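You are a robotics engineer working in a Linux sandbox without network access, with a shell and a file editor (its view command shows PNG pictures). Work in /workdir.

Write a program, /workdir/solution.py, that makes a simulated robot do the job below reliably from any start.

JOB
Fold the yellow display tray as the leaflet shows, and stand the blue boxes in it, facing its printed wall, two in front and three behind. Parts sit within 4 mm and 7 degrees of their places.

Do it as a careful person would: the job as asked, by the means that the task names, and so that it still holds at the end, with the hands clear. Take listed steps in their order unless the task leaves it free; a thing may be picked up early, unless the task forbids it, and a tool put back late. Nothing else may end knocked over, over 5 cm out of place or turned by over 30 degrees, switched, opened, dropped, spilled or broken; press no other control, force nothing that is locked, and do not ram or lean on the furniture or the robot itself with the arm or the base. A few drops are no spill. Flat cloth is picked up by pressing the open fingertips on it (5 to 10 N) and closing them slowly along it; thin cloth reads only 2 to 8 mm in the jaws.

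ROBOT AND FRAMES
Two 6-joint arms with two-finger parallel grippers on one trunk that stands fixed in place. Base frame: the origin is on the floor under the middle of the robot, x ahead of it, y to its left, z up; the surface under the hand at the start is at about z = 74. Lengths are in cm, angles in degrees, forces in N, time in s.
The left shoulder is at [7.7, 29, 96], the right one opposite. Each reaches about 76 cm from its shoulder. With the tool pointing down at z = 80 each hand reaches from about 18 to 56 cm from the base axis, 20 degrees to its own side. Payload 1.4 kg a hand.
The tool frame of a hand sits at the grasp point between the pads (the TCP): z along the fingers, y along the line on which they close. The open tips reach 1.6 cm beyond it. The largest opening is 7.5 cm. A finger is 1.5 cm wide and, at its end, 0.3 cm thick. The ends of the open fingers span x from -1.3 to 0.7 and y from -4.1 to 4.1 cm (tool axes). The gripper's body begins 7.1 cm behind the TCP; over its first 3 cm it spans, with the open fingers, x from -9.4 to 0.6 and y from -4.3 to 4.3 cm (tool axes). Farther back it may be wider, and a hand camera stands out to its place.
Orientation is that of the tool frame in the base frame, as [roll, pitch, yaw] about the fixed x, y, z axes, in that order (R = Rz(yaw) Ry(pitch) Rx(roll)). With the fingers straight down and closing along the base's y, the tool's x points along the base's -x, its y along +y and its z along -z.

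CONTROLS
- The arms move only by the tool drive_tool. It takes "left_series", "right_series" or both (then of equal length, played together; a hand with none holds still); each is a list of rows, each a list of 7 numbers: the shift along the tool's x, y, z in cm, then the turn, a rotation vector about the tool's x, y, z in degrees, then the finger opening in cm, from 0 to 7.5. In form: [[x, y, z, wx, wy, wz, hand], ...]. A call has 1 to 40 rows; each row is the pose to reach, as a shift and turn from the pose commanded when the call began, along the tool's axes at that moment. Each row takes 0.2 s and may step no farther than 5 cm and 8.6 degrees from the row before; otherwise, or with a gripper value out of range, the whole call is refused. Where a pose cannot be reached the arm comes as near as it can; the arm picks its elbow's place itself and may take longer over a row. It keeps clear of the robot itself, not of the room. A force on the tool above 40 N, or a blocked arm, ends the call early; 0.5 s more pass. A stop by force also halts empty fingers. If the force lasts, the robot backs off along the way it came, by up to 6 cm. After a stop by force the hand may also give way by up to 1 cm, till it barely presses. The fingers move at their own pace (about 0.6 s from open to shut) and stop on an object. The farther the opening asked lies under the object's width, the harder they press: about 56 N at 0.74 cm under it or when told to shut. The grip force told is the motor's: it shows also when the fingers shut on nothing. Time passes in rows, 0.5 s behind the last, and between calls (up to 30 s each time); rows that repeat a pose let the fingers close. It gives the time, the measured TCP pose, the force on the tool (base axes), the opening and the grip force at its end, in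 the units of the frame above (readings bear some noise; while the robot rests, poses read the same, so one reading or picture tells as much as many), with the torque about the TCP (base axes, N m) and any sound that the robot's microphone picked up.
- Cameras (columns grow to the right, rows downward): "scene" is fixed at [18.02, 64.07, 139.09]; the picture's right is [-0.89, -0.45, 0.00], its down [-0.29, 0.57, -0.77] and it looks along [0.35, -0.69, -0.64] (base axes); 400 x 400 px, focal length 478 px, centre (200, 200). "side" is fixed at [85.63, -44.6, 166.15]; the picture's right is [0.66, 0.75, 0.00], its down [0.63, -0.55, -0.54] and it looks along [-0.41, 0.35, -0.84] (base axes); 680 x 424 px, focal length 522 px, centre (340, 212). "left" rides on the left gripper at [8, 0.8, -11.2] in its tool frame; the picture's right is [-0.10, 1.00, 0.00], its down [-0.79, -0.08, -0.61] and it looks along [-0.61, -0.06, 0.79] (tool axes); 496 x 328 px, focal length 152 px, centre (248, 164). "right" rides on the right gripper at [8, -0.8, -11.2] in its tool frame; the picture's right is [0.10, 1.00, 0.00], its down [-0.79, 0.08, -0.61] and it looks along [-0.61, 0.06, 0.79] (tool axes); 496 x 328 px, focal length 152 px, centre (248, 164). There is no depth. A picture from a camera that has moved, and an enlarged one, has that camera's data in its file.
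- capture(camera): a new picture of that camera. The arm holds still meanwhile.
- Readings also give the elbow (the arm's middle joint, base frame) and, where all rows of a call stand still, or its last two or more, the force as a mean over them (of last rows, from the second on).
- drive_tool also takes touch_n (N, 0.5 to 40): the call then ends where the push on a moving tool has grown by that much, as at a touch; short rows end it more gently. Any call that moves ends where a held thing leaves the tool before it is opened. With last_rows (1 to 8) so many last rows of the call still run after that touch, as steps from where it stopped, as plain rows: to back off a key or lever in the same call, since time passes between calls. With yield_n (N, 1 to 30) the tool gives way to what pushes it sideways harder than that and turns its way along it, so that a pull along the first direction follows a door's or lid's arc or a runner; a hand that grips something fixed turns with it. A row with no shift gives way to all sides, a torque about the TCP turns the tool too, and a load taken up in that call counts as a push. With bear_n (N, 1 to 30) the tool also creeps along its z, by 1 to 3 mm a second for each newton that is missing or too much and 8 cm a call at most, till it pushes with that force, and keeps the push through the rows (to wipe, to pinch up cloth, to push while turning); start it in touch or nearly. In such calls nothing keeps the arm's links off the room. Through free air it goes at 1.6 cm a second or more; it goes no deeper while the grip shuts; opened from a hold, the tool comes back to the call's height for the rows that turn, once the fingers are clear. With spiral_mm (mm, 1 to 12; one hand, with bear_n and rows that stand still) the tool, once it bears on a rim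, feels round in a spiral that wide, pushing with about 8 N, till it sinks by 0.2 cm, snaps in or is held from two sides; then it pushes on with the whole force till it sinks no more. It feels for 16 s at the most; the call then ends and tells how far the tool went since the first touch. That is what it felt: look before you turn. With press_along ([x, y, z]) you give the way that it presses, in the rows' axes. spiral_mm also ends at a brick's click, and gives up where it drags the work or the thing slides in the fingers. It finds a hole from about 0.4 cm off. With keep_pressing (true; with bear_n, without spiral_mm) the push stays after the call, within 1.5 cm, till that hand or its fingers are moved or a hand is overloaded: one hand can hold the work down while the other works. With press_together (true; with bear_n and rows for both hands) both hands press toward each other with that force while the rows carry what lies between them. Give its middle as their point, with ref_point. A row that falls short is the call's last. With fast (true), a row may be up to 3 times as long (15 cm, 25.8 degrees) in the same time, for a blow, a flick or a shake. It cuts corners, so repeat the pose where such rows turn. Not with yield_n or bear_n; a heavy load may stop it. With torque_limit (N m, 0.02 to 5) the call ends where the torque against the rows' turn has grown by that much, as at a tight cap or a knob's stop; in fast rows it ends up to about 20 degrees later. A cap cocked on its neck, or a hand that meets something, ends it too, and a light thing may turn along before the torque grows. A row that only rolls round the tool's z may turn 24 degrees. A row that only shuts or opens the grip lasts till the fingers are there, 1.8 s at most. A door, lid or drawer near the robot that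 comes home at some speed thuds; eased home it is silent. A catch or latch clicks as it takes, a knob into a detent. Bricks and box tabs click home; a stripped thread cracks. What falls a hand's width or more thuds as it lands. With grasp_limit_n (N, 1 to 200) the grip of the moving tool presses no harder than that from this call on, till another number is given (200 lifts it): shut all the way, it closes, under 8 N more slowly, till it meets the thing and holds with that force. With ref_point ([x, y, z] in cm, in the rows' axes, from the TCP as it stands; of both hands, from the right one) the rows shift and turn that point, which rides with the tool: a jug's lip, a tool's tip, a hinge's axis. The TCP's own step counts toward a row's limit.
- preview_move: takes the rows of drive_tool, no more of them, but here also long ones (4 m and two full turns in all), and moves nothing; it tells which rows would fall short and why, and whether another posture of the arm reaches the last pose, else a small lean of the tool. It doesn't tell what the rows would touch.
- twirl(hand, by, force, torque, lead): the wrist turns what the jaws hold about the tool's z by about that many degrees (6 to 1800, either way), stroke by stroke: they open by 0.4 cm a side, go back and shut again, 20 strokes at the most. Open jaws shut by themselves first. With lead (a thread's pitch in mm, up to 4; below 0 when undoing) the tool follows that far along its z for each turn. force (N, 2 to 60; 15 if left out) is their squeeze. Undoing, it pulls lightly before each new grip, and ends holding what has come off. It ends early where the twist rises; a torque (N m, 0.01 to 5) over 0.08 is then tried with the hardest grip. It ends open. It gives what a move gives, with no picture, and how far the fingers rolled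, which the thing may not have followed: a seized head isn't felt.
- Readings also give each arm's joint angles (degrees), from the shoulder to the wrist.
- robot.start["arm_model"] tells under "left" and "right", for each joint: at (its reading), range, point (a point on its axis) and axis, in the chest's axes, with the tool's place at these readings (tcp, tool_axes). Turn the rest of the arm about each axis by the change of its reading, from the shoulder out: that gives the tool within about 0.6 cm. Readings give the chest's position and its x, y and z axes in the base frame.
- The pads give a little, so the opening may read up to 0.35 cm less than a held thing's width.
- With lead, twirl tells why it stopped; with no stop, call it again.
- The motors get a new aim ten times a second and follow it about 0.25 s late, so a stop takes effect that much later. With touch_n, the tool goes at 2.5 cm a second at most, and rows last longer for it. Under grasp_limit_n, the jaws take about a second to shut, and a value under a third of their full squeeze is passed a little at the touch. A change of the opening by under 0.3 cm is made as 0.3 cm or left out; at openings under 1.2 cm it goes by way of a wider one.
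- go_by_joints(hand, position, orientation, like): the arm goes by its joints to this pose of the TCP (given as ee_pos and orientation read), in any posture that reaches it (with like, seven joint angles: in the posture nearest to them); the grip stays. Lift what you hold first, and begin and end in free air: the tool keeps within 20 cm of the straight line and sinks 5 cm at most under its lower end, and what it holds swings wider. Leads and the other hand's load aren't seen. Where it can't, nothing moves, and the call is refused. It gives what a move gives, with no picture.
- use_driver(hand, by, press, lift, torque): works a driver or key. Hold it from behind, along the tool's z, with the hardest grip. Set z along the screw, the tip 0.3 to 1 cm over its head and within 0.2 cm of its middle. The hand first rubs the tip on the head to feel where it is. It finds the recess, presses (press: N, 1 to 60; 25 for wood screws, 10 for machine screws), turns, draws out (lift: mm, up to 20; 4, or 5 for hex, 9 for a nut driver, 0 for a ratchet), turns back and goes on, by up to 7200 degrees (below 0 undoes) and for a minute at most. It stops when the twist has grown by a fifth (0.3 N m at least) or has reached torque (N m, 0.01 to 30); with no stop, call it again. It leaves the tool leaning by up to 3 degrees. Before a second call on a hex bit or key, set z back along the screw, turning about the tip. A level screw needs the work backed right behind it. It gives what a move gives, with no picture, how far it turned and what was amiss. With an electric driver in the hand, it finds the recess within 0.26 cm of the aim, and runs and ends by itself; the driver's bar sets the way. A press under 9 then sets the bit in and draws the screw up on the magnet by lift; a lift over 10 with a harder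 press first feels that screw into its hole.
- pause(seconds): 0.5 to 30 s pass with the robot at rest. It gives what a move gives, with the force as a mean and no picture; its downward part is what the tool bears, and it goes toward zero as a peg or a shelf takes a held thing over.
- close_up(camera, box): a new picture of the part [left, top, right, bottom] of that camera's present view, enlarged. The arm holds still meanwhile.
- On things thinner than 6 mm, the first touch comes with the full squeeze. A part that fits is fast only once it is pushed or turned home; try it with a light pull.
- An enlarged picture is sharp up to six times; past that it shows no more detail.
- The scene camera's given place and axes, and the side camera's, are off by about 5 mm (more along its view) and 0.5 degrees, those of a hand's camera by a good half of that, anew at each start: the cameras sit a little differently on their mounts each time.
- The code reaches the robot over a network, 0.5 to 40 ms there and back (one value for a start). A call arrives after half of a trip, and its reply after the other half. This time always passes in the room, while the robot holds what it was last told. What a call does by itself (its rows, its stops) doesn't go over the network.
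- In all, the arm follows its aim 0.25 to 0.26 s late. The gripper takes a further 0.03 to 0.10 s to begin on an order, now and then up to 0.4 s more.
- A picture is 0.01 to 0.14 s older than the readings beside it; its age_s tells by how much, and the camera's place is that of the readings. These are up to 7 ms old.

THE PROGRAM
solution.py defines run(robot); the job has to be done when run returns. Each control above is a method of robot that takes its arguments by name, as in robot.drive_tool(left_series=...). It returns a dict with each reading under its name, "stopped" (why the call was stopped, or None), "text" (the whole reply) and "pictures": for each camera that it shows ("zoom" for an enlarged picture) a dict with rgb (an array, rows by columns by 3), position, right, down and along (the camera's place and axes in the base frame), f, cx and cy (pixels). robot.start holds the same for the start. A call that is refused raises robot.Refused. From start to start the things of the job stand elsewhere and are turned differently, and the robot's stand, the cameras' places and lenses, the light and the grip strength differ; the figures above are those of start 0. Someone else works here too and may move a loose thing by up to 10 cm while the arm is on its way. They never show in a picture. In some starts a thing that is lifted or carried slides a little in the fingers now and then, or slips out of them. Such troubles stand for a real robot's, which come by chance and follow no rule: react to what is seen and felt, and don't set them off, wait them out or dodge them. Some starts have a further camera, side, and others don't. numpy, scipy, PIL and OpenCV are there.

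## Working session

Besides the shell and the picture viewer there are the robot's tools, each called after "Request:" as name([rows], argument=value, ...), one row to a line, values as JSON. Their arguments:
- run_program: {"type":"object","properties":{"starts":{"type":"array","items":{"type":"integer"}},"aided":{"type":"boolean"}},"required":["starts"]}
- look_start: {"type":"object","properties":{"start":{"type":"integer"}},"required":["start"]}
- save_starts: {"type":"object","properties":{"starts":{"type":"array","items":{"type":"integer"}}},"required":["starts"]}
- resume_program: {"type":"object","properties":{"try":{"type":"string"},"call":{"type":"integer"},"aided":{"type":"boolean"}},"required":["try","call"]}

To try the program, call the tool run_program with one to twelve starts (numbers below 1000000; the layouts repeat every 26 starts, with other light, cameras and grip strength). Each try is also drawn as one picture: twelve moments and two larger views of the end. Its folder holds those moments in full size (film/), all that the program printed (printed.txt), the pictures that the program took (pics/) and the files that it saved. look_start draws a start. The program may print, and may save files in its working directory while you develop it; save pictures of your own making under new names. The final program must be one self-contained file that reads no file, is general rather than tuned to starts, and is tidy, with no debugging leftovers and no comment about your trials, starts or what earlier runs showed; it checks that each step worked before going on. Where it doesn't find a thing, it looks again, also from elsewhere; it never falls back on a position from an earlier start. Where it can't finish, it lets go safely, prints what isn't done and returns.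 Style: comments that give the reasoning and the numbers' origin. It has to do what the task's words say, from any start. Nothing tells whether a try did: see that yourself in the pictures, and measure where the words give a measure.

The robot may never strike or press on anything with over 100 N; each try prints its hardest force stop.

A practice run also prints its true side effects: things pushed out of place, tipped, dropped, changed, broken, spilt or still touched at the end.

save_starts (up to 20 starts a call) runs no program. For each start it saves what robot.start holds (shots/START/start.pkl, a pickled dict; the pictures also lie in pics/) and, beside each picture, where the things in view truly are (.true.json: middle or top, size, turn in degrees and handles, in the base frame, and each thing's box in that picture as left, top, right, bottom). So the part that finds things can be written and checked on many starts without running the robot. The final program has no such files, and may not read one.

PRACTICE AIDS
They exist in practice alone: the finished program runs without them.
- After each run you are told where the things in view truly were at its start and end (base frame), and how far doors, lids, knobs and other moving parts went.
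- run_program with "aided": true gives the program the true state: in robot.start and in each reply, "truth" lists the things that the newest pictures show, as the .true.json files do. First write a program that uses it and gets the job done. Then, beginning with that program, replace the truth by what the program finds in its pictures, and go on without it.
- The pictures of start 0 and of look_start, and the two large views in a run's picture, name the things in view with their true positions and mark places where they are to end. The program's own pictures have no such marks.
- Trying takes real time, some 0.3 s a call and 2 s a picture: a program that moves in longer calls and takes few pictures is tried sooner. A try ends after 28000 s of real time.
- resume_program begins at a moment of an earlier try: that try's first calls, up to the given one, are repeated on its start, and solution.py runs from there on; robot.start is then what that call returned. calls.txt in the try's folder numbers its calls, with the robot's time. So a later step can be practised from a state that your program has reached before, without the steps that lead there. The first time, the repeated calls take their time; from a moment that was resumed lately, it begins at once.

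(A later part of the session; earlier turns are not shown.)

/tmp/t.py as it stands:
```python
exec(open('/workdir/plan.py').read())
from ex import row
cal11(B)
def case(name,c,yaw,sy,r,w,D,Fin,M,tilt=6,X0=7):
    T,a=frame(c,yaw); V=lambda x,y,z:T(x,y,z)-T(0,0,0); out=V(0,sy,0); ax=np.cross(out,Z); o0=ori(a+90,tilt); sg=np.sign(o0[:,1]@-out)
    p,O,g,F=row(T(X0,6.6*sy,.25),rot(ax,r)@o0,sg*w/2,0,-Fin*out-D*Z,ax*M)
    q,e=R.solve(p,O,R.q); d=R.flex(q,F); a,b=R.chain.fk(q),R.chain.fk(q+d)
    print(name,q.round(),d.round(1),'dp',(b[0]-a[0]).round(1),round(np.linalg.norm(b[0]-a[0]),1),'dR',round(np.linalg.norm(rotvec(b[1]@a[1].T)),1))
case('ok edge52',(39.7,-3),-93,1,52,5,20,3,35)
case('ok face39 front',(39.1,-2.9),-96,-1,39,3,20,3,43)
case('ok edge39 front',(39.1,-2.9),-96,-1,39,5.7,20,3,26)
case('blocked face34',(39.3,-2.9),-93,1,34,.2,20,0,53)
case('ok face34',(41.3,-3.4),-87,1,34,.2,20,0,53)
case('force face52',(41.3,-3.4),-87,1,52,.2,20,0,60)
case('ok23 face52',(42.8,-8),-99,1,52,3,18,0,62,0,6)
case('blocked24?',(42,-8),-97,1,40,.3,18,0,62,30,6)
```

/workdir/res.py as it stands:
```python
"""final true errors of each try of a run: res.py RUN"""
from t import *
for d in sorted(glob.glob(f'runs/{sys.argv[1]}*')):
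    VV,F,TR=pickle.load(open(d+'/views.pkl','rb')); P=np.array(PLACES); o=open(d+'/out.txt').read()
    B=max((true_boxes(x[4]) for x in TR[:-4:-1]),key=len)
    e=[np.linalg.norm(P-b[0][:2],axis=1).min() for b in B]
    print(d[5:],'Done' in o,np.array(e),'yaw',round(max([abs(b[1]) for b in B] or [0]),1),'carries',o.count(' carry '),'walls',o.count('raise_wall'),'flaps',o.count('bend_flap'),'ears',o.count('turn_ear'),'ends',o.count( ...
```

Request:
run_program(starts=[115,113,114,104], aided=true)

```text
start 115: the program ran to its end; ended at 1141 s after 601 calls; force stops 0; side effects: none; picture: runs/096_start115/film.png
truly, at the start (base frame, cm): yellow display tray middle [47.2, -6.9, 74.1], turned -91.0 degrees; cistern block box middle [40.4, 20.1, 78.1], turned -107.0 degrees; cistern block box middle [49.7, 25.2, 78.1], turned -81.0 degrees; cistern block box middle [28.3, -24.8, 78.1], turned -69.0 degrees; cistern block box middle [41.0, -40.0, 78.1], turned -106.0 degrees; cistern block box middle [57.0, -37.3, 78.1], turned -111.0 degrees; yellow display tray right front ear middle [37.5, -20.8, 74.1], turned to 0.0 degrees (shut 90.0, open 0.0); yellow display tray right outer wall middle [46.9, -20.9, 74.1], turned to 0.0 degrees (shut 90.0, open 0.0); yellow display tray front wall middle [37.7, -6.7, 74.1], turned to 0.0 degrees (shut 90.0, open 0.0); yellow display tray right wall top middle [46.8, -23.9, 74.1], turned to 0.0 degrees (shut 90.0, open 0.0); yellow display tray right inner wall middle [46.7, -26.8, 74.1], turned to 0.0 degrees (shut 90.0, open 0.0); yellow display tray right back ear middle [56.3, -21.2, 74.1], turned to 0.0 degrees (shut 90.0, open 0.0); yellow display tray back wall middle [56.8, -7.1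, 74.1], turned to 0.0 degrees (shut 90.0, open 0.0); yellow display tray left front ear middle [38.1, 7.4, 74.1], turned to 0.0 degrees (shut 90.0, open 0.0); yellow display tray left outer wall middle [47.6, 7.1, 74.1], turned to 0.0 degrees (shut 90.0, open 0.0); yellow display tray left wall top middle [47.6, 10.1, 74.1], turned to 0.0 degrees (shut 90.0, open 0.0)
truly, at the end (base frame, cm): yellow display tray middle [35.4, -2.0, 74.1], turned -97.0 degrees; cistern block box middle [38.4, -2.4, 78.4], turned -96.0 degrees; cistern block box middle [37.8, -8.9, 78.4], turned -96.0 degrees; cistern block box middle [32.7, 1.6, 78.4], turned -97.0 degrees; cistern block box middle [31.8, -4.8, 78.4], turned -97.0 degrees; cistern block box middle [39.3, 4.4, 78.4], turned -96.0 degrees; yellow display tray right wall top middle [34.1, -12.9, 79.5], turned to 89.4 degrees (shut 90.0, open 0.0); yellow display tray right outer wall middle [34.1, -13.2, 76.8], turned to 89.5 degrees (shut 90.0, open 0.0); yellow display tray right front ear middle [30.3, -12.5, 76.7], turned to 89.6 degrees (shut 90.0, open 0.0); yellow display tray right inner wall middle [34.2, -12.5, 76.9], turned to 89.8 degrees (shut 90.0, open 0.0); yellow display tray right back ear middle [37.9, -13.3, 76.7], turned to 89.6 degrees (shut 90.0, open 0.0); yellow display tray left wall top middle [36.6, 9.0, 79.5], turned to 88.8 degrees (shut 90.0, open 0.0); yellow display tray left front ear middle [32.8, 9.4, 76.7], turned to 89.6 degrees (shut 90.0, open 0.0); yellow display tray left outer wall middle [36.6, 9.3, 76.8], turned to 89.5 degrees (shut 90.0, open 0.0); yellow display tray left inner wall middle [36.6, 8.6, 76.9], turned to 90.4 degrees (shut 90.0, open 0.0); yellow display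 tray left back ear middle [40.4, 8.5, 76.7], turned to 89.6 degrees (shut 90.0, open 0.0)
truly, parts that move: yellow display tray right front ear turns from 90 (shut) to 0 (open) degrees: 0 at the start, -46.7 to 162.2 on the way, 89.6 at the end; yellow display tray right outer wall turns from 90 (shut) to 0 (open) degrees: 0 at the start, -0.3 to 92.1 on the way, 89.5 at the end; yellow display tray front wall turns from 90 (shut) to 0 (open) degrees: 0 at the start, 0 to 152.5 on the way, 89.4 at the end; yellow display tray right wall top turns from 90 (shut) to 0 (open) degrees: 0 at the start, 0 to 92.4 on the way, 89.4 at the end; yellow display tray right inner wall turns from 90 (shut) to 0 (open) degrees: 0 at the start, 0 to 111.1 on the way, 89.8 at the end; yellow display tray right back ear turns from 90 (shut) to 0 (open) degrees: 0 at the start, -37.7 to 156.1 on the way, 89.6 at the end; yellow display tray back wall turns from 90 (shut) to 0 (open) degrees: 0 at the start, 0 to 149.9 on the way, 89.4 at the end; yellow display tray left front ear turns from 90 (shut) to 0 (open) degrees: 0 at the start, -46.7 to 162.8 on the way, 89.6 at the end
Done: the tray is locked and the five boxes stand in their places.

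start 113: the program ran to its end; ended at 1173 s after 610 calls; force stops 1, the hardest at 40 N; side effects: none; picture: runs/096_start113/film.png
truly, at the start (base frame, cm): yellow display tray middle [49.8, 5.2, 74.1], turned -80.0 degrees; cistern block box middle [46.3, 30.6, 78.1], turned -93.0 degrees; cistern block box middle [64.3, 28.0, 78.1], turned -123.0 degrees; cistern block box middle [34.8, -24.1, 78.1], turned 39.0 degrees; cistern block box middle [43.9, -28.1, 78.1], turned -93.0 degrees; cistern block box middle [56.8, -29.7, 78.1], turned -74.0 degrees; yellow display tray left front ear middle [38.1, 17.4, 74.1], turned to 0.0 degrees (shut 90.0, open 0.0); yellow display tray front wall middle [40.4, 3.5, 74.1], turned to 0.0 degrees (shut 90.0, open 0.0); yellow display tray right front ear middle [43.0, -10.3, 74.1], turned to 0.0 degrees (shut 90.0, open 0.0); yellow display tray left outer wall middle [47.4, 19.0, 74.1], turned to 0.0 degrees (shut 90.0, open 0.0); yellow display tray left wall top middle [46.9, 21.9, 74.1], turned to 0.0 degrees (shut 90.0, open 0.0); yellow display tray left inner wall middle [46.4, 24.8, 74.1], turned to 0.0 degrees (shut 90.0, open 0.0); yellow display tray right outer wall middle [52.3, -8.6, 74.1], turned to 0.0 degrees (shut 90.0, open 0.0); yellow display tray right wall top middle [52.8, -11.5, 74.1], turned to 0.0 degrees (shut 90.0, open 0.0); yellow display tray right inner wall middle [53.3, -14.4, 74.1], turned to 0.0 degrees (shut 90.0, open 0.0); yellow display tray left back ear middle [56.7, 20.7, 74.1], turned to 0.0 degrees (shut 90.0, open 0.0)
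truly, at the end (base frame, cm): yellow display tray middle [36.1, -1.2, 74.1], turned -95.0 degrees; cistern block box middle [39.3, -1.6, 78.4], turned -94.0 degrees; cistern block box middle [39.6, 5.1, 78.4], turned -95.0 degrees; cistern block box middle [33.4, 2.4, 78.4], turned -95.0 degrees; cistern block box middle [32.8, -4.2, 78.4], turned -95.0 degrees; cistern block box middle [38.5, -8.3, 78.4], turned -95.0 degrees; yellow display tray right wall top middle [35.2, -12.2, 79.5], turned to 89.6 degrees (shut 90.0, open 0.0); yellow display tray right outer wall middle [35.2, -12.6, 76.8], turned to 89.5 degrees (shut 90.0, open 0.0); yellow display tray right front ear middle [31.4, -11.9, 76.7], turned to 89.6 degrees (shut 90.0, open 0.0); yellow display tray right inner wall middle [35.3, -11.8, 76.8], turned to 89.6 degrees (shut 90.0, open 0.0); yellow display tray left wall top middle [37.0, 9.7, 79.5], turned to 89.0 degrees (shut 90.0, open 0.0); yellow display tray right back ear middle [39.1, -12.5, 76.7], turned to 89.6 degrees (shut 90.0, open 0.0); yellow display tray left front ear middle [33.2, 10.0, 76.7], turned to 89.6 degrees (shut 90.0, open 0.0); yellow display tray left outer wall middle [37.0, 10.1, 76.8], turned to 89.5 degrees (shut 90.0, open 0.0); yellow display tray left inner wall middle [37.0, 9.4, 76.9], turned to 90.2 degrees (shut 90.0, open 0.0); yellow display tray left back ear middle [40.8, 9.4, 76.7], turned to 89.6 degrees (shut 90.0, open 0.0)
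truly, parts that move: yellow display tray left front ear turns from 90 (shut) to 0 (open) degrees: 0 at the start, -78 to 162.4 on the way, 89.6 at the end; yellow display tray front wall turns from 90 (shut) to 0 (open) degrees: 0 at the start, 0 to 161 on the way, 89.4 at the end; yellow display tray right front ear turns from 90 (shut) to 0 (open) degrees: 0 at the start, -78 to 162.7 on the way, 89.6 at the end; yellow display tray left outer wall turns from 90 (shut) to 0 (open) degrees: 0 at the start, -0.1 to 90.6 on the way, 89.5 at the end; yellow display tray left wall top turns from 90 (shut) to 0 (open) degrees: 0 at the start, -0.2 to 91.5 on the way, 89 at the end; yellow display tray left inner wall turns from 90 (shut) to 0 (open) degrees: 0 at the start, 0 to 111.1 on the way, 90.2 at the end; yellow display tray right outer wall turns from 90 (shut) to 0 (open) degrees: 0 at the start, -0.1 to 90.6 on the way, 89.5 at the end; yellow display tray right wall top turns from 90 (shut) to 0 (open) degrees: 0 at the start, -0.2 to 94.9 on the way, 89.6 at the end
Done: the tray is locked and the five boxes stand in their places.

start 114: the program ran to its end; ended at 310 s after 170 calls; force stops 0; side effects: none; picture: runs/096_start114/film.png
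truly, at the start (base frame, cm): yellow display tray middle [53.0, -4.7, 74.1], turned -117.0 degrees; cistern block box middle [43.9, 22.9, 78.1], turned -110.0 degrees; cistern block box middle [57.2, 20.5, 78.1], turned -28.0 degrees; cistern block box middle [31.0, -31.5, 78.1], turned -55.0 degrees; cistern block box middle [44.2, -43.0, 78.1], turned -163.0 degrees; cistern block box middle [69.8, -29.5, 78.1], turned -62.0 degrees; yellow display tray right front ear middle [38.2, -13.1, 74.1], turned to 0.0 degrees (shut 90.0, open 0.0); yellow display tray right inner wall middle [44.0, -22.5, 74.2], turned to 0.0 degrees (shut 90.0, open 0.0); yellow display tray right wall top middle [45.4, -19.9, 74.1], turned to 0.0 degrees (shut 90.0, open 0.0); yellow display tray front wall middle [44.5, -0.4, 74.1], turned to 0.0 degrees (shut 90.0, open 0.0); yellow display tray right outer wall middle [46.7, -17.2, 74.1], turned to 0.0 degrees (shut 90.0, open 0.0); yellow display tray left front ear middle [50.9, 12.1, 74.2], turned to 0.0 degrees (shut 90.0, open 0.0); yellow display tray right back ear middle [55.1, -21.5, 74.1], turned to 0.0 degrees (shut 90.0, open 0.0); yellow display tray left outer wall middle [59.3, 7.8, 74.2], turned to 0.0 degrees (shut 90.0, open 0.0); yellow display tray left wall top middle [60.6, 10.4, 74.2], turned to 0.0 degrees (shut 90.0, open 0.0); yellow display tray left inner wall middle [62.0, 13.1, 74.2], turned to 0.0 degrees (shut 90.0, open 0.0)
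truly, at the end (base frame, cm): yellow display tray middle [53.0, -4.7, 74.1], turned -117.0 degrees; cistern block box middle [43.9, 22.9, 78.1], turned -110.0 degrees; cistern block box middle [57.2, 20.5, 78.1], turned -28.0 degrees; cistern block box middle [31.0, -31.5, 78.1], turned -55.0 degrees; cistern block box middle [44.2, -43.0, 78.1], turned -163.0 degrees; cistern block box middle [69.8, -29.5, 78.1], turned -62.0 degrees; yellow display tray right outer wall middle [46.7, -17.2, 74.1], turned to 0.0 degrees (shut 90.0, open 0.0); yellow display tray right wall top middle [45.4, -19.9, 74.1], turned to 0.0 degrees (shut 90.0, open 0.0); yellow display tray right back ear middle [55.1, -21.5, 74.1], turned to 0.0 degrees (shut 90.0, open 0.0); yellow display tray right inner wall middle [44.0, -22.5, 74.2], turned to 0.0 degrees (shut 90.0, open 0.0); yellow display tray right front ear middle [38.2, -13.1, 74.1], turned to 0.0 degrees (shut 90.0, open 0.0); yellow display tray back wall middle [61.5, -9.0, 74.1], turned to 0.0 degrees (shut 90.0, open 0.0); yellow display tray left front ear middle [50.9, 12.1, 74.2], turned to 0.0 degrees (shut 90.0, open 0.0); yellow display tray front wall middle [44.5, -0.4, 74.1], turned to 0.0 degrees (shut 90.0, open 0.0); yellow display tray left outer wall middle [59.3, 7.8, 74.2], turned to 0.0 degrees (shut 90.0, open 0.0); yellow display tray left wall top middle [60.6, 10.4, 74.2], turned to 0.0 degrees (shut 90.0, open 0.0)
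truly, parts that move: yellow display tray right front ear turns from 90 (shut) to 0 (open) degrees: 0 at the start, 0 to 0 on the way, 0 at the end; yellow display tray right inner wall turns from 90 (shut) to 0 (open) degrees: 0 at the start, 0 to 0 on the way, 0 at the end; yellow display tray right wall top turns from 90 (shut) to 0 (open) degrees: 0 at the start, 0 to 0 on the way, 0 at the end; yellow display tray front wall turns from 90 (shut) to 0 (open) degrees: 0 at the start, 0 to 0 on the way, 0 at the end; yellow display tray right outer wall turns from 90 (shut) to 0 (open) degrees: 0 at the start, 0 to 0 on the way, 0 at the end; yellow display tray left front ear turns from 90 (shut) to 0 (open) degrees: 0 at the start, 0 to 0 on the way, 0 at the end; yellow display tray right back ear turns from 90 (shut) to 0 (open) degrees: 0 at the start, 0 to 0 on the way, 0 at the end; yellow display tray left outer wall turns from 90 (shut) to 0 (open) degrees: 0 at the start, 0 to 0 on the way, 0 at the end
creasing an end flap: a box cannot be moved from where it is; looking again
creasing an end flap: a box cannot be moved from where it is; looking again
creasing an end flap: a box cannot be moved from where it is; looking again
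creasing an end flap: a box cannot be moved from where it is; looking again
creasing an end flap: a box cannot be moved from where it is; looking again
creasing an end flap: a box cannot be moved from where it is; looking again

start 104: the program ran to its end; ended at 1149 s after 596 calls; force stops 0; side effects: none; picture: runs/096_start104/film.png
truly, at the start (base frame, cm): yellow display tray middle [50.9, -3.4, 74.1], turned -59.0 degrees; cistern block box middle [43.1, 26.7, 78.1], turned -28.0 degrees; cistern block box middle [53.4, 29.0, 78.1], turned -101.0 degrees; cistern block box middle [38.4, -32.8, 78.1], turned -128.0 degrees; cistern block box middle [46.3, -30.3, 78.1], turned -74.0 degrees; cistern block box middle [68.1, -26.2, 78.1], turned 79.0 degrees; yellow display tray left inner wall middle [40.6, 13.6, 74.1], turned to 0.0 degrees (shut 90.0, open 0.0); yellow display tray left front ear middle [35.6, 3.7, 74.1], turned to 0.0 degrees (shut 90.0, open 0.0); yellow display tray left wall top middle [42.1, 11.1, 74.1], turned to 0.0 degrees (shut 90.0, open 0.0); yellow display tray left outer wall middle [43.7, 8.6, 74.1], turned to 0.0 degrees (shut 90.0, open 0.0); yellow display tray left back ear middle [51.7, 13.5, 74.1], turned to 0.0 degrees (shut 90.0, open 0.0); yellow display tray front wall middle [42.8, -8.4, 74.1], turned to 0.0 degrees (shut 90.0, open 0.0); yellow display tray back wall middle [59.1, 1.6, 74.1], turned to 0.0 degrees (shut 90.0, open 0.0); yellow display tray right front ear middle [50.2, -20.3, 74.1], turned to 0.0 degrees (shut 90.0, open 0.0); yellow display tray right outer wall middle [58.2, -15.4, 74.1], turned to 0.0 degrees (shut 90.0, open 0.0); yellow display tray right wall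 top middle [59.8, -17.9, 74.1], turned to 0.0 degrees (shut 90.0, open 0.0)
truly, at the end (base frame, cm): yellow display tray middle [37.4, -1.9, 74.1], turned -96.0 degrees; cistern block box middle [40.4, -2.4, 78.4], turned -96.0 degrees; cistern block box middle [41.2, 4.3, 78.4], turned -97.0 degrees; cistern block box middle [33.9, -5.2, 78.4], turned -96.0 degrees; cistern block box middle [39.7, -9.0, 78.4], turned -96.0 degrees; cistern block box middle [34.7, 1.6, 78.4], turned -97.0 degrees; yellow display tray right wall top middle [36.2, -12.9, 79.5], turned to 88.5 degrees (shut 90.0, open 0.0); yellow display tray right outer wall middle [36.1, -13.2, 76.8], turned to 89.5 degrees (shut 90.0, open 0.0); yellow display tray right front ear middle [32.4, -12.5, 76.7], turned to 89.6 degrees (shut 90.0, open 0.0); yellow display tray right inner wall middle [36.2, -12.5, 76.9], turned to 90.7 degrees (shut 90.0, open 0.0); yellow display tray right back ear middle [40.0, -13.3, 76.7], turned to 89.6 degrees (shut 90.0, open 0.0); yellow display tray left wall top middle [38.5, 9.0, 79.5], turned to 89.8 degrees (shut 90.0, open 0.0); yellow display tray left front ear middle [34.7, 9.4, 76.7], turned to 89.6 degrees (shut 90.0, open 0.0); yellow display tray left outer wall middle [38.6, 9.3, 76.8], turned to 89.5 degrees (shut 90.0, open 0.0); yellow display tray left inner wall middle [38.5, 8.6, 76.8], turned to 89.4 degrees (shut 90.0, open 0.0); yellow display tray left back ear middle [42.4, 8.6, 76.7], turned to 89.6 degrees (shut 90.0, open 0.0)
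truly, parts that move: yellow display tray left inner wall turns from 90 (shut) to 0 (open) degrees: 0 at the start, 0 to 107.4 on the way, 89.4 at the end; yellow display tray left front ear turns from 90 (shut) to 0 (open) degrees: 0 at the start, -77.4 to 162.3 on the way, 89.6 at the end; yellow display tray left wall top turns from 90 (shut) to 0 (open) degrees: 0 at the start, -0.1 to 96.8 on the way, 89.8 at the end; yellow display tray left outer wall turns from 90 (shut) to 0 (open) degrees: 0 at the start, -0.1 to 90.6 on the way, 89.5 at the end; yellow display tray left back ear turns from 90 (shut) to 0 (open) degrees: 0 at the start, -37.4 to 154.6 on the way, 89.6 at the end; yellow display tray front wall turns from 90 (shut) to 0 (open) degrees: 0 at the start, 0 to 160.8 on the way, 89.4 at the end; yellow display tray back wall turns from 90 (shut) to 0 (open) degrees: 0 at the start, 0 to 149.7 on the way, 89.4 at the end; yellow display tray right front ear turns from 90 (shut) to 0 (open) degrees: 0 at the start, -77.4 to 161.9 on the way, 89.6 at the end
Done: the tray is locked and the five boxes stand in their places.
```

```bash
cd /workdir && cut -c1-260 runs/096_start114/out.txt | head -30; python3 res.py 096 2>&1 | tail -5
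```

```text
  38    52 calibrate True
  38    52 boxes [69.2 -29.3 4.1 y-61 r0.8] [43.2 23.1 4.1 y-110 r3.5] [43.5 -42.9 4.1 y-163 r2.4] [56.5 20.6 4.1 y-27 r3.9] [30.3 -31.3 4.1 y-57 r1.9]
  38    52 slide_home
  38    52 carry [56.5 20.6 4.1 y-27 r3.9]
  38    52 PRINT creasing an end flap: a box cannot be moved from where it is; looking again
  38    52 LET GO
  52    86 boxes [69.2 -29.3 4.1 y-61 r0.8] [43.2 23.1 4.1 y-110 r3.5] [43.5 -42.9 4.1 y-163 r2.4] [56.5 20.6 4.1 y-27 r3.9] [30.3 -31.3 4.1 y-57 r1.9]
  60    97 slide_home
  60    97 carry [56.5 20.6 4.1 y-27 r3.9]
  60    97 PRINT creasing an end flap: a box cannot be moved from where it is; looking again
  60    97 LET GO
  74   128 boxes [69.2 -29.3 4.1 y-61 r0.8] [43.2 23.1 4.1 y-110 r3.5] [43.5 -42.9 4.1 y-163 r2.4] [56.5 20.6 4.1 y-27 r3.9] [30.3 -31.3 4.1 y-57 r1.9]
  82   139 slide_home
  82   139 carry [56.5 20.6 4.1 y-27 r3.9]
  82   139 PRINT creasing an end flap: a box cannot be moved from where it is; looking again
  82   139 LET GO
  96   171 boxes [69.2 -29.3 4.1 y-61 r0.8] [43.2 23.1 4.1 y-110 r3.5] [43.5 -42.9 4.1 y-163 r2.4] [56.5 20.6 4.1 y-27 r3.9] [30.3 -31.3 4.1 y-57 r1.9]
 104   182 slide_home
 104   182 carry [56.5 20.6 4.1 y-27 r3.9]
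 104   182 PRINT creasing an end flap: a box cannot be moved from where it is; looking again
 104   182 LET GO
 118   214 boxes [69.2 -29.3 4.1 y-61 r0.8] [43.2 23.1 4.1 y-110 r3.5] [43.5 -42.9 4.1 y-163 r2.4] [56.5 20.6 4.1 y-27 r3.9] [30.3 -31.3 4.1 y-57 r1.9]
 126   224 slide_home
 126   224 carry [56.5 20.6 4.1 y-27 r3.9]
 126   224 PRINT creasing an end flap: a box cannot be moved from where it is; looking again
 126   224 LET GO
 140   256 boxes [69.2 -29.3 4.1 y-61 r0.8] [43.2 23.1 4.1 y-110 r3.5] [43.5 -42.9 4.1 y-163 r2.4] [56.5 20.6 4.1 y-27 r3.9] [30.3 -31.3 4.1 y-57 r1.9]
 148   267 slide_home
 148   267 carry [56.5 20.6 4.1 y-27 r3.9]
 148   267 PRINT creasing an end flap: a box cannot be moved from where it is; looking again
096_start104 True [0.13 0.1  0.28 0.12 0.09] yaw 0.8 carries 15 walls 10 flaps 2 ears 4 ends 2 slides 2 letgo 0
096_start113 True [0.19 0.1  0.09 0.11 0.23] yaw 0.6 carries 16 walls 11 flaps 4 ears 4 ends 2 slides 2 letgo 0
096_start114 False [24.55 20.72 29.17 32.13 24.46] yaw 89.0 carries 6 walls 0 flaps 0 ears 0 ends 0 slides 9 letgo 6
096_start115 True [0.09 0.16 0.09 0.2  0.19] yaw 0.5 carries 16 walls 9 flaps 2 ears 4 ends 2 slides 2 letgo 0
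```

```bash
cd /workdir && cat prog/p3.py
```

```text
# ---------------------------------------------------------------- the bench

# Where the tray is folded: near enough for the wrists to roll over both long walls, far enough
# for the hand cameras to stay off the robot's stand.
HOME = np.array([36.5, -1.5, -94.0])
# What the hands sweep below a box's height while they fold, in the tray's frame.
ELBOW_ROOM = [strip(-24, 15.5, 24, 15.5), strip(-36, 7.5, 36, 7.5) + 4 * Y]
OVER_BOXES = TABLE_Z + 11.5  # fingertips this high pass over everything on the table

# Views for the right hand, mirrored for the left: x, distance from the middle, z, heading,
# tilt, roll. They move every joint widely, and the first three cover that side of the table.
LOOKS = [(36, 28, 92, 20, 0, 0), (49, 29, 91, 0, 15, 0), (47, 16, 88, 85, 5, -10),
         (44, 8, 86, 90, 10, -30), (40, 10, 93, 15, 10, 0), (37, 6, 86, 0, 32, 0),
         (40, 2, 86, -40, 10, 10), (39, 10, 86, 0, 5, 30), (40, 16, 86, 0, 8, -15)]


def distance_map(mask):
    """Each cell's distance from the nearest cell of a mask on the table's map."""
    return CELL * cv2.distanceTransform((mask == 0).astype(np.uint8), cv2.DIST_L2, 5)


def footprint(parts):
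    return fill(MAP.shape, [cells(part) for part in parts]) > 0


class Bench:
    """What is known of the table, the tray and the boxes, and the looks that keep it true."""

    def __init__(self, robot):
        self.body = Body(robot)
        self.arms = self.body.arms
        self.tray = Tray([*MAP.mean((0, 1))[:2], -90])
        self.boxes = []
        self.open = np.zeros(MAP.shape[:2], bool)  # where bare table or the flat blank was seen

    def rise(self, *arms):
        """Take the push off, then go straight up. A loaded arm is a bent spring: let go of what
        it leans on, it would strike the table."""
        self.body.move({arm: [arm.now._replace(gap=arm.aim.gap)] for arm in arms})
        paths = {}
        for arm in arms:
            up = arm.aim.raised(max(0, OVER_BOXES - arm.aim.p[2]))
            inward = (arm.chain.points[0] - up.p) * [1, 1, 0]
            ways = [up._replace(p=up.p + share * inward) for share in (0, 0.05, 0.1, -0.05, 0.2)]
            way = next((pose for pose in ways if arm.reaches(pose, room=0.5)), up)
            paths[arm] = [arm.aim.toward(up, 0.2), way]
        self.body.move(paths, step=2.0)

    def park(self, *arms):
        goals = {arm: Pose(np.array([30.0, -38 * arm.sx, 92]), facing(0)) for arm in arms}
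        goals = {arm: goal for arm, goal in goals.items() if np.linalg.norm(arm.aim.p - goal.p) > 2}
        low = [arm for arm in goals if arm.aim.p[2] < OVER_BOXES - 0.5]
        if low:
            self.rise(*low)
        if goals:
            self.body.travel(goals)

    def reach_over(self, arm, pose):
        """Go to a pose in free air, with the other arm out of the way."""
        self.park(self.arms[-arm.sx])
        if arm.aim.p[2] < min(OVER_BOXES, pose.p[2]) - 1.5:
            self.rise(arm)
        self.body.travel({arm: pose})

    def tour(self, looks):
        views = []
        for sx, arm in self.arms.items():
            for x, out, z, heading, tilt, roll in looks:
                pose = Pose(np.array([x, -sx * out, z], float), facing(sx * heading, tilt, sx * roll))
                if arm.reaches(pose):
                    self.reach_over(arm, pose)
                    views.append(self.body.look(arm))
        return views

    def survey(self):
        """Calibrate the arms on the blank, map the table and find the boxes."""
        self.park(*self.arms.values())
        for _ in range(3):  # the views disagree if the blank is moved meanwhile
            views = self.tour(LOOKS)
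            self.tray = Tray([*MAP.mean((0, 1))[:2], -90])
            self.tray.search(views[1::3], np.arange(-90, 90, 5))
            if calibrate(self.body, views, self.tray):
                break
            for arm in self.arms.values():
                arm.errors = np.zeros(18)
        else:
            raise Trouble("the flat blank was not found")
        for arm in self.arms.values():
            arm.aim = arm.pose_at(arm.aim_q)
        green = sum(view.kind_at(view.pixels(MAP)) == GREEN for view in views) >= 2
        near = distance_map(np.pad(green | footprint(self.tray.parts()), 20)) < 7
        self.open = (distance_map(~near) >= 7)[20:-20, 20:-20]  # with what the boxes hide
        self.open &= MAP[..., 0] > STAND[0]
        for arm in self.arms.values():
            arm.wall = np.percentile(MAP[0, green.argmax(1), 1][green.any(1)], 70)
        self.count_boxes(views)

    def count_boxes(self, views=None):
        """Find all five boxes; those that are still where they were keep what is known of them."""
        for looks in (LOOKS[:3], LOOKS[3:], LOOKS):
            views = views or self.tour(looks)
            self.see_tray(views[2::3])
            kept = [box for box in self.boxes if box not in self.packed and box.is_in(views)]
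            if self.tray.closed:
                views.append(self.look_into_tray(self.arms[-1]))
                kept += standing_in(self.tray, views[-1])
                for view in views:
                    view.tray = self.tray
            self.boxes = kept + find_boxes(views, self.open, self.tray, kept, len(PLACES) - len(kept))
            if len(self.boxes) == len(PLACES):
                return
            views = None
        raise Trouble(f"only {len(self.boxes)} boxes were found")

    @property
    def packed(self):
        return [box for box in self.boxes if self.tray.covers(box.middle)]

    def see_tray(self, views, *change, whole_rim=False):
        """Follow the tray in these views, or else look for it from elsewhere. The boxes in it
        hide some of it, and go where it goes."""
        tray, before, boxes = self.tray, Tray(self.tray.state), self.packed
        hidden = [box.corners(0.5) for box in boxes]
        if not tray.follow([view.without(hidden) for view in views], *change):
            if not tray.follow([view.without(hidden) for view in self.tour(LOOKS[2:5:2])], *change):
                raise Trouble("the tray was lost from sight")
        if whole_rim:
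            views[0].origin = views[0].origin - tray.refine(views[0].without(hidden)) * Z
        for box in boxes:
            box.middle, box.R = tray.point(before.local(box.middle)), tray.R @ before.R.T @ box.R

    def look_into_tray(self, arm):
        """A view of the closed tray's whole rim. The boxes are measured against that, so that
        the camera's own errors cancel."""
        poses = (self.tray.pose(arm.sx, Pose(np.array([0, 2.3 - tilt / 17, 12]), facing(90, tilt), 7.5))
                 for tilt in range(0, 41, 5))
        self.reach_over(arm, next((pose for pose in poses if arm.reaches(pose)), arm.aim))
        view = self.body.look(arm)
        self.see_tray([view], whole_rim=True)
        return view

    def place(self, index):
        return Box.resting(self.tray.point((*PLACES[index], 0)), self.tray.yaw, floor=CARD)


# ---------------------------------------------------------------- moving boxes

class Grasp(namedtuple("Grasp", "arm p R width")):
    """A hand's pose in a box's frame, and the box's width between the jaws."""

    def on(self, box, gap=0.0):
        return Pose(box.middle + box.R @ self.p, box.R @ self.R, gap)

    def holding(self, hand):
        R = hand.R @ self.R.T
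        return Box(hand.p - R @ self.p, R)


class Porter:
    """Plans and makes the moves of boxes."""

    # A carried box's distance from other things, and the room left for it to slide down in the
    # fingers: as wanted, and as the least that will do where the arm cannot go so high.
    ROOMS = ((1.4, 1.4), (1.2, 0))

    def __init__(self, bench):
        self.bench, self.body = bench, bench.body
        self.leads = {}  # by arm and place in the tray: how far to aim off, from earlier misses

    def obstacles(self, box):
        others = [other.corners() for other in self.bench.boxes if other is not box]
        points = cloud(self.bench.tray.parts() + others)
        return points[points[:, 2] > TABLE_Z + 0.6]

    def opening(self, grasp, box):
        """In the tray the rows stand 2.5 cm apart, which leaves the fingers little room."""
        return min(7.5, grasp.width + (1.1 if self.bench.tray.covers(box.middle) else 2.2))

    def fits(self, grasp, box, obstacles):
        """Whether the open hand has room at a box. Between boxes in the tray the fingers' thin
        ends will do, which take 1.1 cm less a side: a neighbour just leans away for a moment."""
        spare = 2.2 * (box.standing and self.bench.tray.covers(box.middle))
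        pose = grasp.on(box, self.opening(grasp, box) - spare)
        return self.has_room(grasp.arm, pose, obstacles) and grasp.arm.reaches(self.over(pose))

    @staticmethod
    def has_room(arm, pose, obstacles):
        """The balls fit the fingers' ends closely. They leave the gripper's corners uncovered, and
        2.4 cm of the camera's housing, which is the last ball."""
        balls = hand_balls(pose)
        margin = np.where((pose.p - balls[:, :3]) @ pose.R[:, 2] < 7, 0.1, 1.2)
        heights = balls[:, 2] - balls[:, 3] - TABLE_Z
        return (heights.min() > 0.2 and heights[-1] > 2.4 and arm.reaches(pose)
                and (cdist(balls[:, :3], obstacles).min(1) > balls[:, 3] + margin).all())

    def grasps(self, box, obstacles):
        """The ways to take a box. A standing one is held 1.8 cm under its top, with the fingers
        leaning only as far as it takes to reach it. A fallen one is held at its middle, so that it
        does not swing, and best aslant, so that a quarter turn stands it up."""
        if box.standing:
            height, tilts, flips = BOX[2] / 2 - 1.8, (0, 15, 30, 42, 52), (0,)
        else:
            height, tilts, flips = 0.4, (45, 52, 38, 90, 75, 105, 60, 120, 135), (0, 180)
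        found = []
        for tilt, flip, turn in itertools.product(tilts, flips, (0, 180, 90, 270)):
            R = facing(turn, tilt) @ rot(Z, flip)
            found += [Grasp(arm, height * Z + R[:, 2], R, BOX[0 if turn % 180 else 1])
                      for arm in self.bench.arms.values()]
        return [grasp for grasp in found if self.fits(grasp, box, obstacles)]

    @staticmethod
    def over(pose):
        return pose.raised(max(4, OVER_BOXES - pose.p[2]))

    def route(self, grasp, box, goal, obstacles, rooms=ROOMS):
        """The hand's poses from over a box to over its goal, as low as the way allows, or None."""
        arm, start, end = grasp.arm, grasp.on(box), grasp.on(goal)
        if not self.fits(grasp, goal, obstacles) or goal.distance(obstacles).min() < 0.4:
            return None

        def heading(pose):  # counted from the arm's own direction, as the last joint's stops are
            radial = turn_between(Z, X, pose.p - arm.chain.points[0])
            return radial + wrap(turn_between(Z, Y, pose.R[:, 1]) - radial)

        turn = heading(end) - heading(start)
        unturned = end._replace(R=rot(Z, -turn) @ end.R)
        level = [start.toward(unturned, t) for t in np.linspace(0, 1, 13)]
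        level = [pose._replace(R=rot(Z, turn * i / 12) @ pose.R, load=np.r_[BOX_WEIGHT * Z, 0, 0, 0])
                 for i, pose in enumerate(level)]

        def clear(pose, margin, slide):
            held = grasp.holding(pose)
            return (held.distance(obstacles + slide * Z).min() >= margin
                    and held.corners()[:, 2].min() > TABLE_Z + 0.5 and self.has_room(arm, pose, obstacles))

        # Go no higher than it takes to pass over the table, a wall or a box: one that slips out
        # low stays upright. A box that is nearly in its place is barely lifted.
        nudge = np.abs(goal.corners() - box.corners()).max() < 2
        for room in ((0, 0.5),) * int(nudge) + rooms:
            lifts = sum(room) + 0.3 + np.array([0, RIM, CARD + BOX[2]])
            least = [next((lift for lift in lifts if clear(pose.raised(lift), *room)), lifts[-1])
                     for pose in level]
            way = [pose.raised(max(least[max(0, i - 1):i + 2])) for i, pose in enumerate(level)]
            if all(clear(pose, *room) for pose in way):
                return way
        return None

    def plan(self, box, goals):
        """The first of the goals that the box can be carried to, with the grasp for it."""
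        obstacles = self.obstacles(box)
        grasps = self.grasps(box, obstacles)
        for goal in goals if grasps else ():
            inside = self.bench.tray.covers(goal.middle)
            for room, grasp in itertools.product(self.ROOMS, grasps):
                slim = grasp.width == BOX[1] and -grasp.R[2, 2] > cos(35)  # as the tray needs it
                if (slim or not inside) and self.route(grasp, box, goal, obstacles, (room,)):
                    return grasp, goal
        return None

    def spots(self, box, keep_out):
        """Free spots on the table, the nearest first, and those last that would hinder folding."""
        bench = self.bench
        others = footprint([other.corners() for other in bench.boxes if other is not box])
        edge = distance_map(~bench.open)
        out = np.min([np.linalg.norm((MAP - arm.chain.points[0])[..., :2], axis=-1)
                      for arm in bench.arms.values()], 0)
        free = ((edge > 4.5) & (np.roll(edge, -10, 0) > 4.5)  # the hand overhangs toward the leaflet
                & (MAP[..., 1] > bench.arms[1].wall + 12.5) & (out > 21)  # and turns in a 10.5 cm circle
                & (distance_map(others) > 6)
                & (distance_map(keep_out | footprint(bench.tray.parts())) > 4.2))
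        hinders = distance_map(footprint([Tray(HOME).point(part) for part in ELBOW_ROOM])) < 6
        cost = (np.linalg.norm(MAP - box.middle, axis=-1) + 80 * hinders * (not bench.tray.locked[3])
                + 2 * np.abs(out - np.clip(out, 22, 47)))  # the span of an upright hand
        spots, cost = MAP[::3, ::3][free[::3, ::3]], cost[::3, ::3][free[::3, ::3]]
        return spots[np.argsort(cost)]

    def waiting_places(self, box, keep_out):
        """Places from which one hand can later take the box straight into the tray."""
        obstacles = self.obstacles(box)
        for spot in self.spots(box, keep_out)[:400]:
            arm = self.bench.arms[1 if spot[1] < HOME[1] else -1]
            radial = turn_between(Z, X, spot - arm.chain.points[0])
            for heading in radial + arm.sx * np.array([0, 30, -30, 60, -60, 90]):
                hands = (Pose(spot + 5.5 * Z, facing(heading, tilt), 6) for tilt in (0, 15, 30))
                if any(self.has_room(arm, hand, obstacles) and arm.reaches(hand.raised(10.5), room=8)
                       for hand in hands):
                    yield Box.resting(spot, heading + 90 + 90 * arm.sx)

    def places_for_fallen(self, box, keep_out):
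        """Places for a fallen box, a quarter turn nearer to standing. After them come places where
        it would lie across an arm's direction, which gives the wrist most room for that turn."""
        spots, top = self.spots(box, keep_out)[::4], box.R[:, 2]
        axes = [np.cross(top, Z)] if top[2] > -0.5 else [*box.R.T[:2], *-box.R.T[:2]]
        for spot, turn, axis in itertools.product(spots[:60], (0, 45, -45, 90, -90), axes):
            yield Box.resting(spot, turn, rot(axis, 90) @ box.R)
        for spot, arm, side in itertools.product(spots, self.bench.arms.values(), SIDES):
            out = (spot - arm.chain.points[0]) * [1, 1, 0]
            place = Box.resting(spot, turn_between(Z, top, side * np.cross(Z, out)), box.R)
            if 25 < np.linalg.norm(out) < 42 and any(
                    grasp.R[2, 2] < -0.6 for grasp in self.grasps(place, self.obstacles(box))):
                yield place

    def measure(self, box, view):
        """Update a box from a near view; returns whether it is there."""
        box.looks += 1
        view.tray = self.bench.tray if self.bench.tray.closed else None
        if box.R[2, 2] < -0.5:  # whether it stands on its head is judged anew
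            box.R = box.R @ rot(X, 180)
        seen = box.measured([view], 1.2)
        named = box.standing and (seen.share > 0.4 and seen.by_name(view) or box.by_name(view))
        if not named and seen.share < 0.55:
            return False
        seen = named or (seen if box.standing else seen.by_print(view))
        if box.standing and not seen.read and seen.name_contrast(view) < 6:  # a name gives 40 or more
            seen.R = seen.R @ rot(X, 180)
        box.middle, box.R, box.read = seen.middle, seen.R, seen.read
        return True

    def approach(self, box, goals):
        """Hover over a box until a look from there confirms the plan for it."""
        for _ in range(5):
            plan = self.plan(box, goals())
            if not plan:
                return None
            arm = plan[0].arm
            hover = self.over(plan[0].on(box, 7.5))
            self.bench.reach_over(arm, hover)
            before = Box(box.middle, box.R)
            if not self.measure(box, self.body.look(arm)):
                raise Trouble("a box is not where it was")
            if np.abs(box.corners() - before.corners()).max() < 1.0 and next(iter(goals()), None):
                return plan
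        raise Trouble("a box could not be measured")

    def lower(self, arm, pose):
        self.body.move({arm: [pose]})
        if arm.blocked:
            raise Trouble("something is in the hand's way")

    def carry(self, box, goals):
        """Take a box to the first of goals() that can be reached; returns whether there was one."""
        plan = self.approach(box, goals)
        way = plan and self.route(plan[0], box, plan[1], self.obstacles(box))
        if not way:
            return False
        grasp, goal = self.pick(plan[0], box), plan[1]
        arm, body, tray = grasp.arm, self.body, self.bench.tray
        place = tray.local(goal.middle)
        lead = self.leads.setdefault((arm, *place.round()), np.zeros(3))
        body.move({arm: way[:1]}, step=1.5)
        body.move({arm: way[1:] + way[-1:]}, step=2.5, turn=8.0)
        self.check_hold(grasp)
        try:
            self.put(grasp, Box(goal.middle + tray.R @ lead, goal.R))
        except Trouble:  # back to where it stood, which is the one place known to be free
            self.check_hold(grasp)
            body.move({arm: way[::-1]}, step=2.0, turn=8.0)
            raise
        box.middle, box.R = goal.middle, goal.R
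        if box in self.bench.packed:
            box.placings += 1
            self.inspect(arm)
            lead[:2] += np.clip((place - tray.local(box.middle))[:2] / 2, -0.2, 0.2)
        elif not self.measure(box, body.look(arm)):
            raise Trouble("a box did not stay where it was put")
        return True

    def pick(self, grasp, box):
        """Close the jaws on a box; returns the grasp as it came out."""
        arm, pose = grasp.arm, grasp.on(box, self.opening(grasp, box))
        self.body.move({arm: [pose.raised(3.8)] * 2}, step=2.0)
        self.body.settle(arm, 0.25)
        self.lower(arm, pose)
        self.body.move({arm: [pose._replace(gap=0.0)] * 6}, grip=BOX_GRIP)
        self.check_hold(grasp)
        hand = arm.now  # the jaws centre and square the box; the rest of their error stays in the hold
        off = pose.R @ ((hand.p - pose.p) @ pose.R * [1, 0, 1])
        return grasp._replace(p=grasp.p + off @ box.R, R=grasp.R @ rot(Y, rotvec(pose.R.T @ hand.R)[1]))

    def put(self, grasp, goal):
        """Set down a box that is held over its goal. It is let go just before it touches: pressed
        against the floor, it would jump aside."""
        arm, view, inside = grasp.arm, self.body.look(grasp.arm), self.bench.tray.covers(goal.middle)
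        if inside and self.bench.tray.has_moved(view):
            raise Trouble("the tray is not where it was")
        pose = self.as_held(grasp, view).on(goal)._replace(load=arm.aim.load)
        foot = (goal.middle * [1, 1, 0] + TABLE_Z * Z - pose.p) @ pose.R
        self.body.move({arm: [pose.raised(arm.aim.p[2] - pose.p[2] - 0.2)]})
        self.body.settle(arm, 0.35 if inside else 1.0, foot)
        self.lower(arm, pose.raised(0.25))
        self.body.settle(arm, 0.08 if inside else 0.25, foot)
        self.check_hold(grasp)
        opened = Pose(pose.p, pose.R, self.opening(grasp, goal))
        self.body.move({arm: [arm.aim._replace(gap=opened.gap)] * 3})
        self.body.move({arm: [opened.raised(3.5)] + [self.over(opened)._replace(gap=7.5)] * 3})

    def inspect(self, arm):
        view = self.bench.look_into_tray(arm)
        if not all([self.measure(box, view) for box in self.bench.packed]):
            raise Trouble("a box in the tray is not where it was")

    @staticmethod
    def check_hold(grasp):
        if not -0.6 < grasp.arm.width - grasp.width < 0.5:
            raise Trouble("a box is not in the jaws")

    @staticmethod
    def as_held(grasp, view):
        """The grasp as the hand's camera shows it: the box may sit farther back in the fingers
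        than planned, or have slid down. From leaning fingers its whole outline shows and tells
        both. From upright ones there is only the name on its top, which either one shifts the same
        way: up to 0.3 cm of that is taken as the grasp's own error, the rest as a slide."""
        hand, box = view.hand, grasp.holding(view.hand)
        side, slides = hand.R[:, 1], np.arange(0, 3, 0.7)
        back, off = np.cross(Z, side), np.zeros(3)
        if box.standing and -hand.R[2, 2] < cos(10):
            ways = np.array([back, side, -Z])
            found = max((fit(lambda x: [box.corners() + x @ ways], [0, 0, slide], [0.25, 0.1, 1],
                             [view], BLUE, 0.8) for slide in slides),
                        key=lambda found: found.share - abs(found.x[2]) / 50)
            if found.share > 0.65:
                off = (found.x * [1, 0, 1]) @ ways
        elif box.standing:
            names = (box.moved(np.r_[-slide * Z, 0, 0, 0]).by_name(view) for slide in slides)
            named = next(filter(None, names), box)
            sight = named.middle + BOX[2] / 2 * Z - view.origin
            slope = sight @ back / sight[2]
            shift = (named.middle - box.middle) @ (back - slope * Z)
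            error = np.clip(shift, -0.6, 0.3) * (shift < 0.6)
            off = error * back - max(shift - error, 0) / slope * Z
        return grasp._replace(p=grasp.p - off @ box.R)

    def set_aside(self, box, keep_out):
        def places():
            return (self.waiting_places if box.standing else self.places_for_fallen)(box, keep_out)

        if not self.carry(box, places):
            raise Trouble("a box cannot be moved from where it is")

    def clear(self, keep_out):
        """Set aside every box that stands on these cells of the map."""
        for _ in range(2 * len(PLACES)):
            boxes = [box for box in self.bench.boxes if (footprint([box.corners()]) & keep_out).any()]
            if not boxes:
                return
            self.set_aside(max(boxes, key=lambda box: (bool(self.grasps(box, self.obstacles(box))),
                                                       box.middle[0])), keep_out)
        raise Trouble("boxes remain in the way")
```

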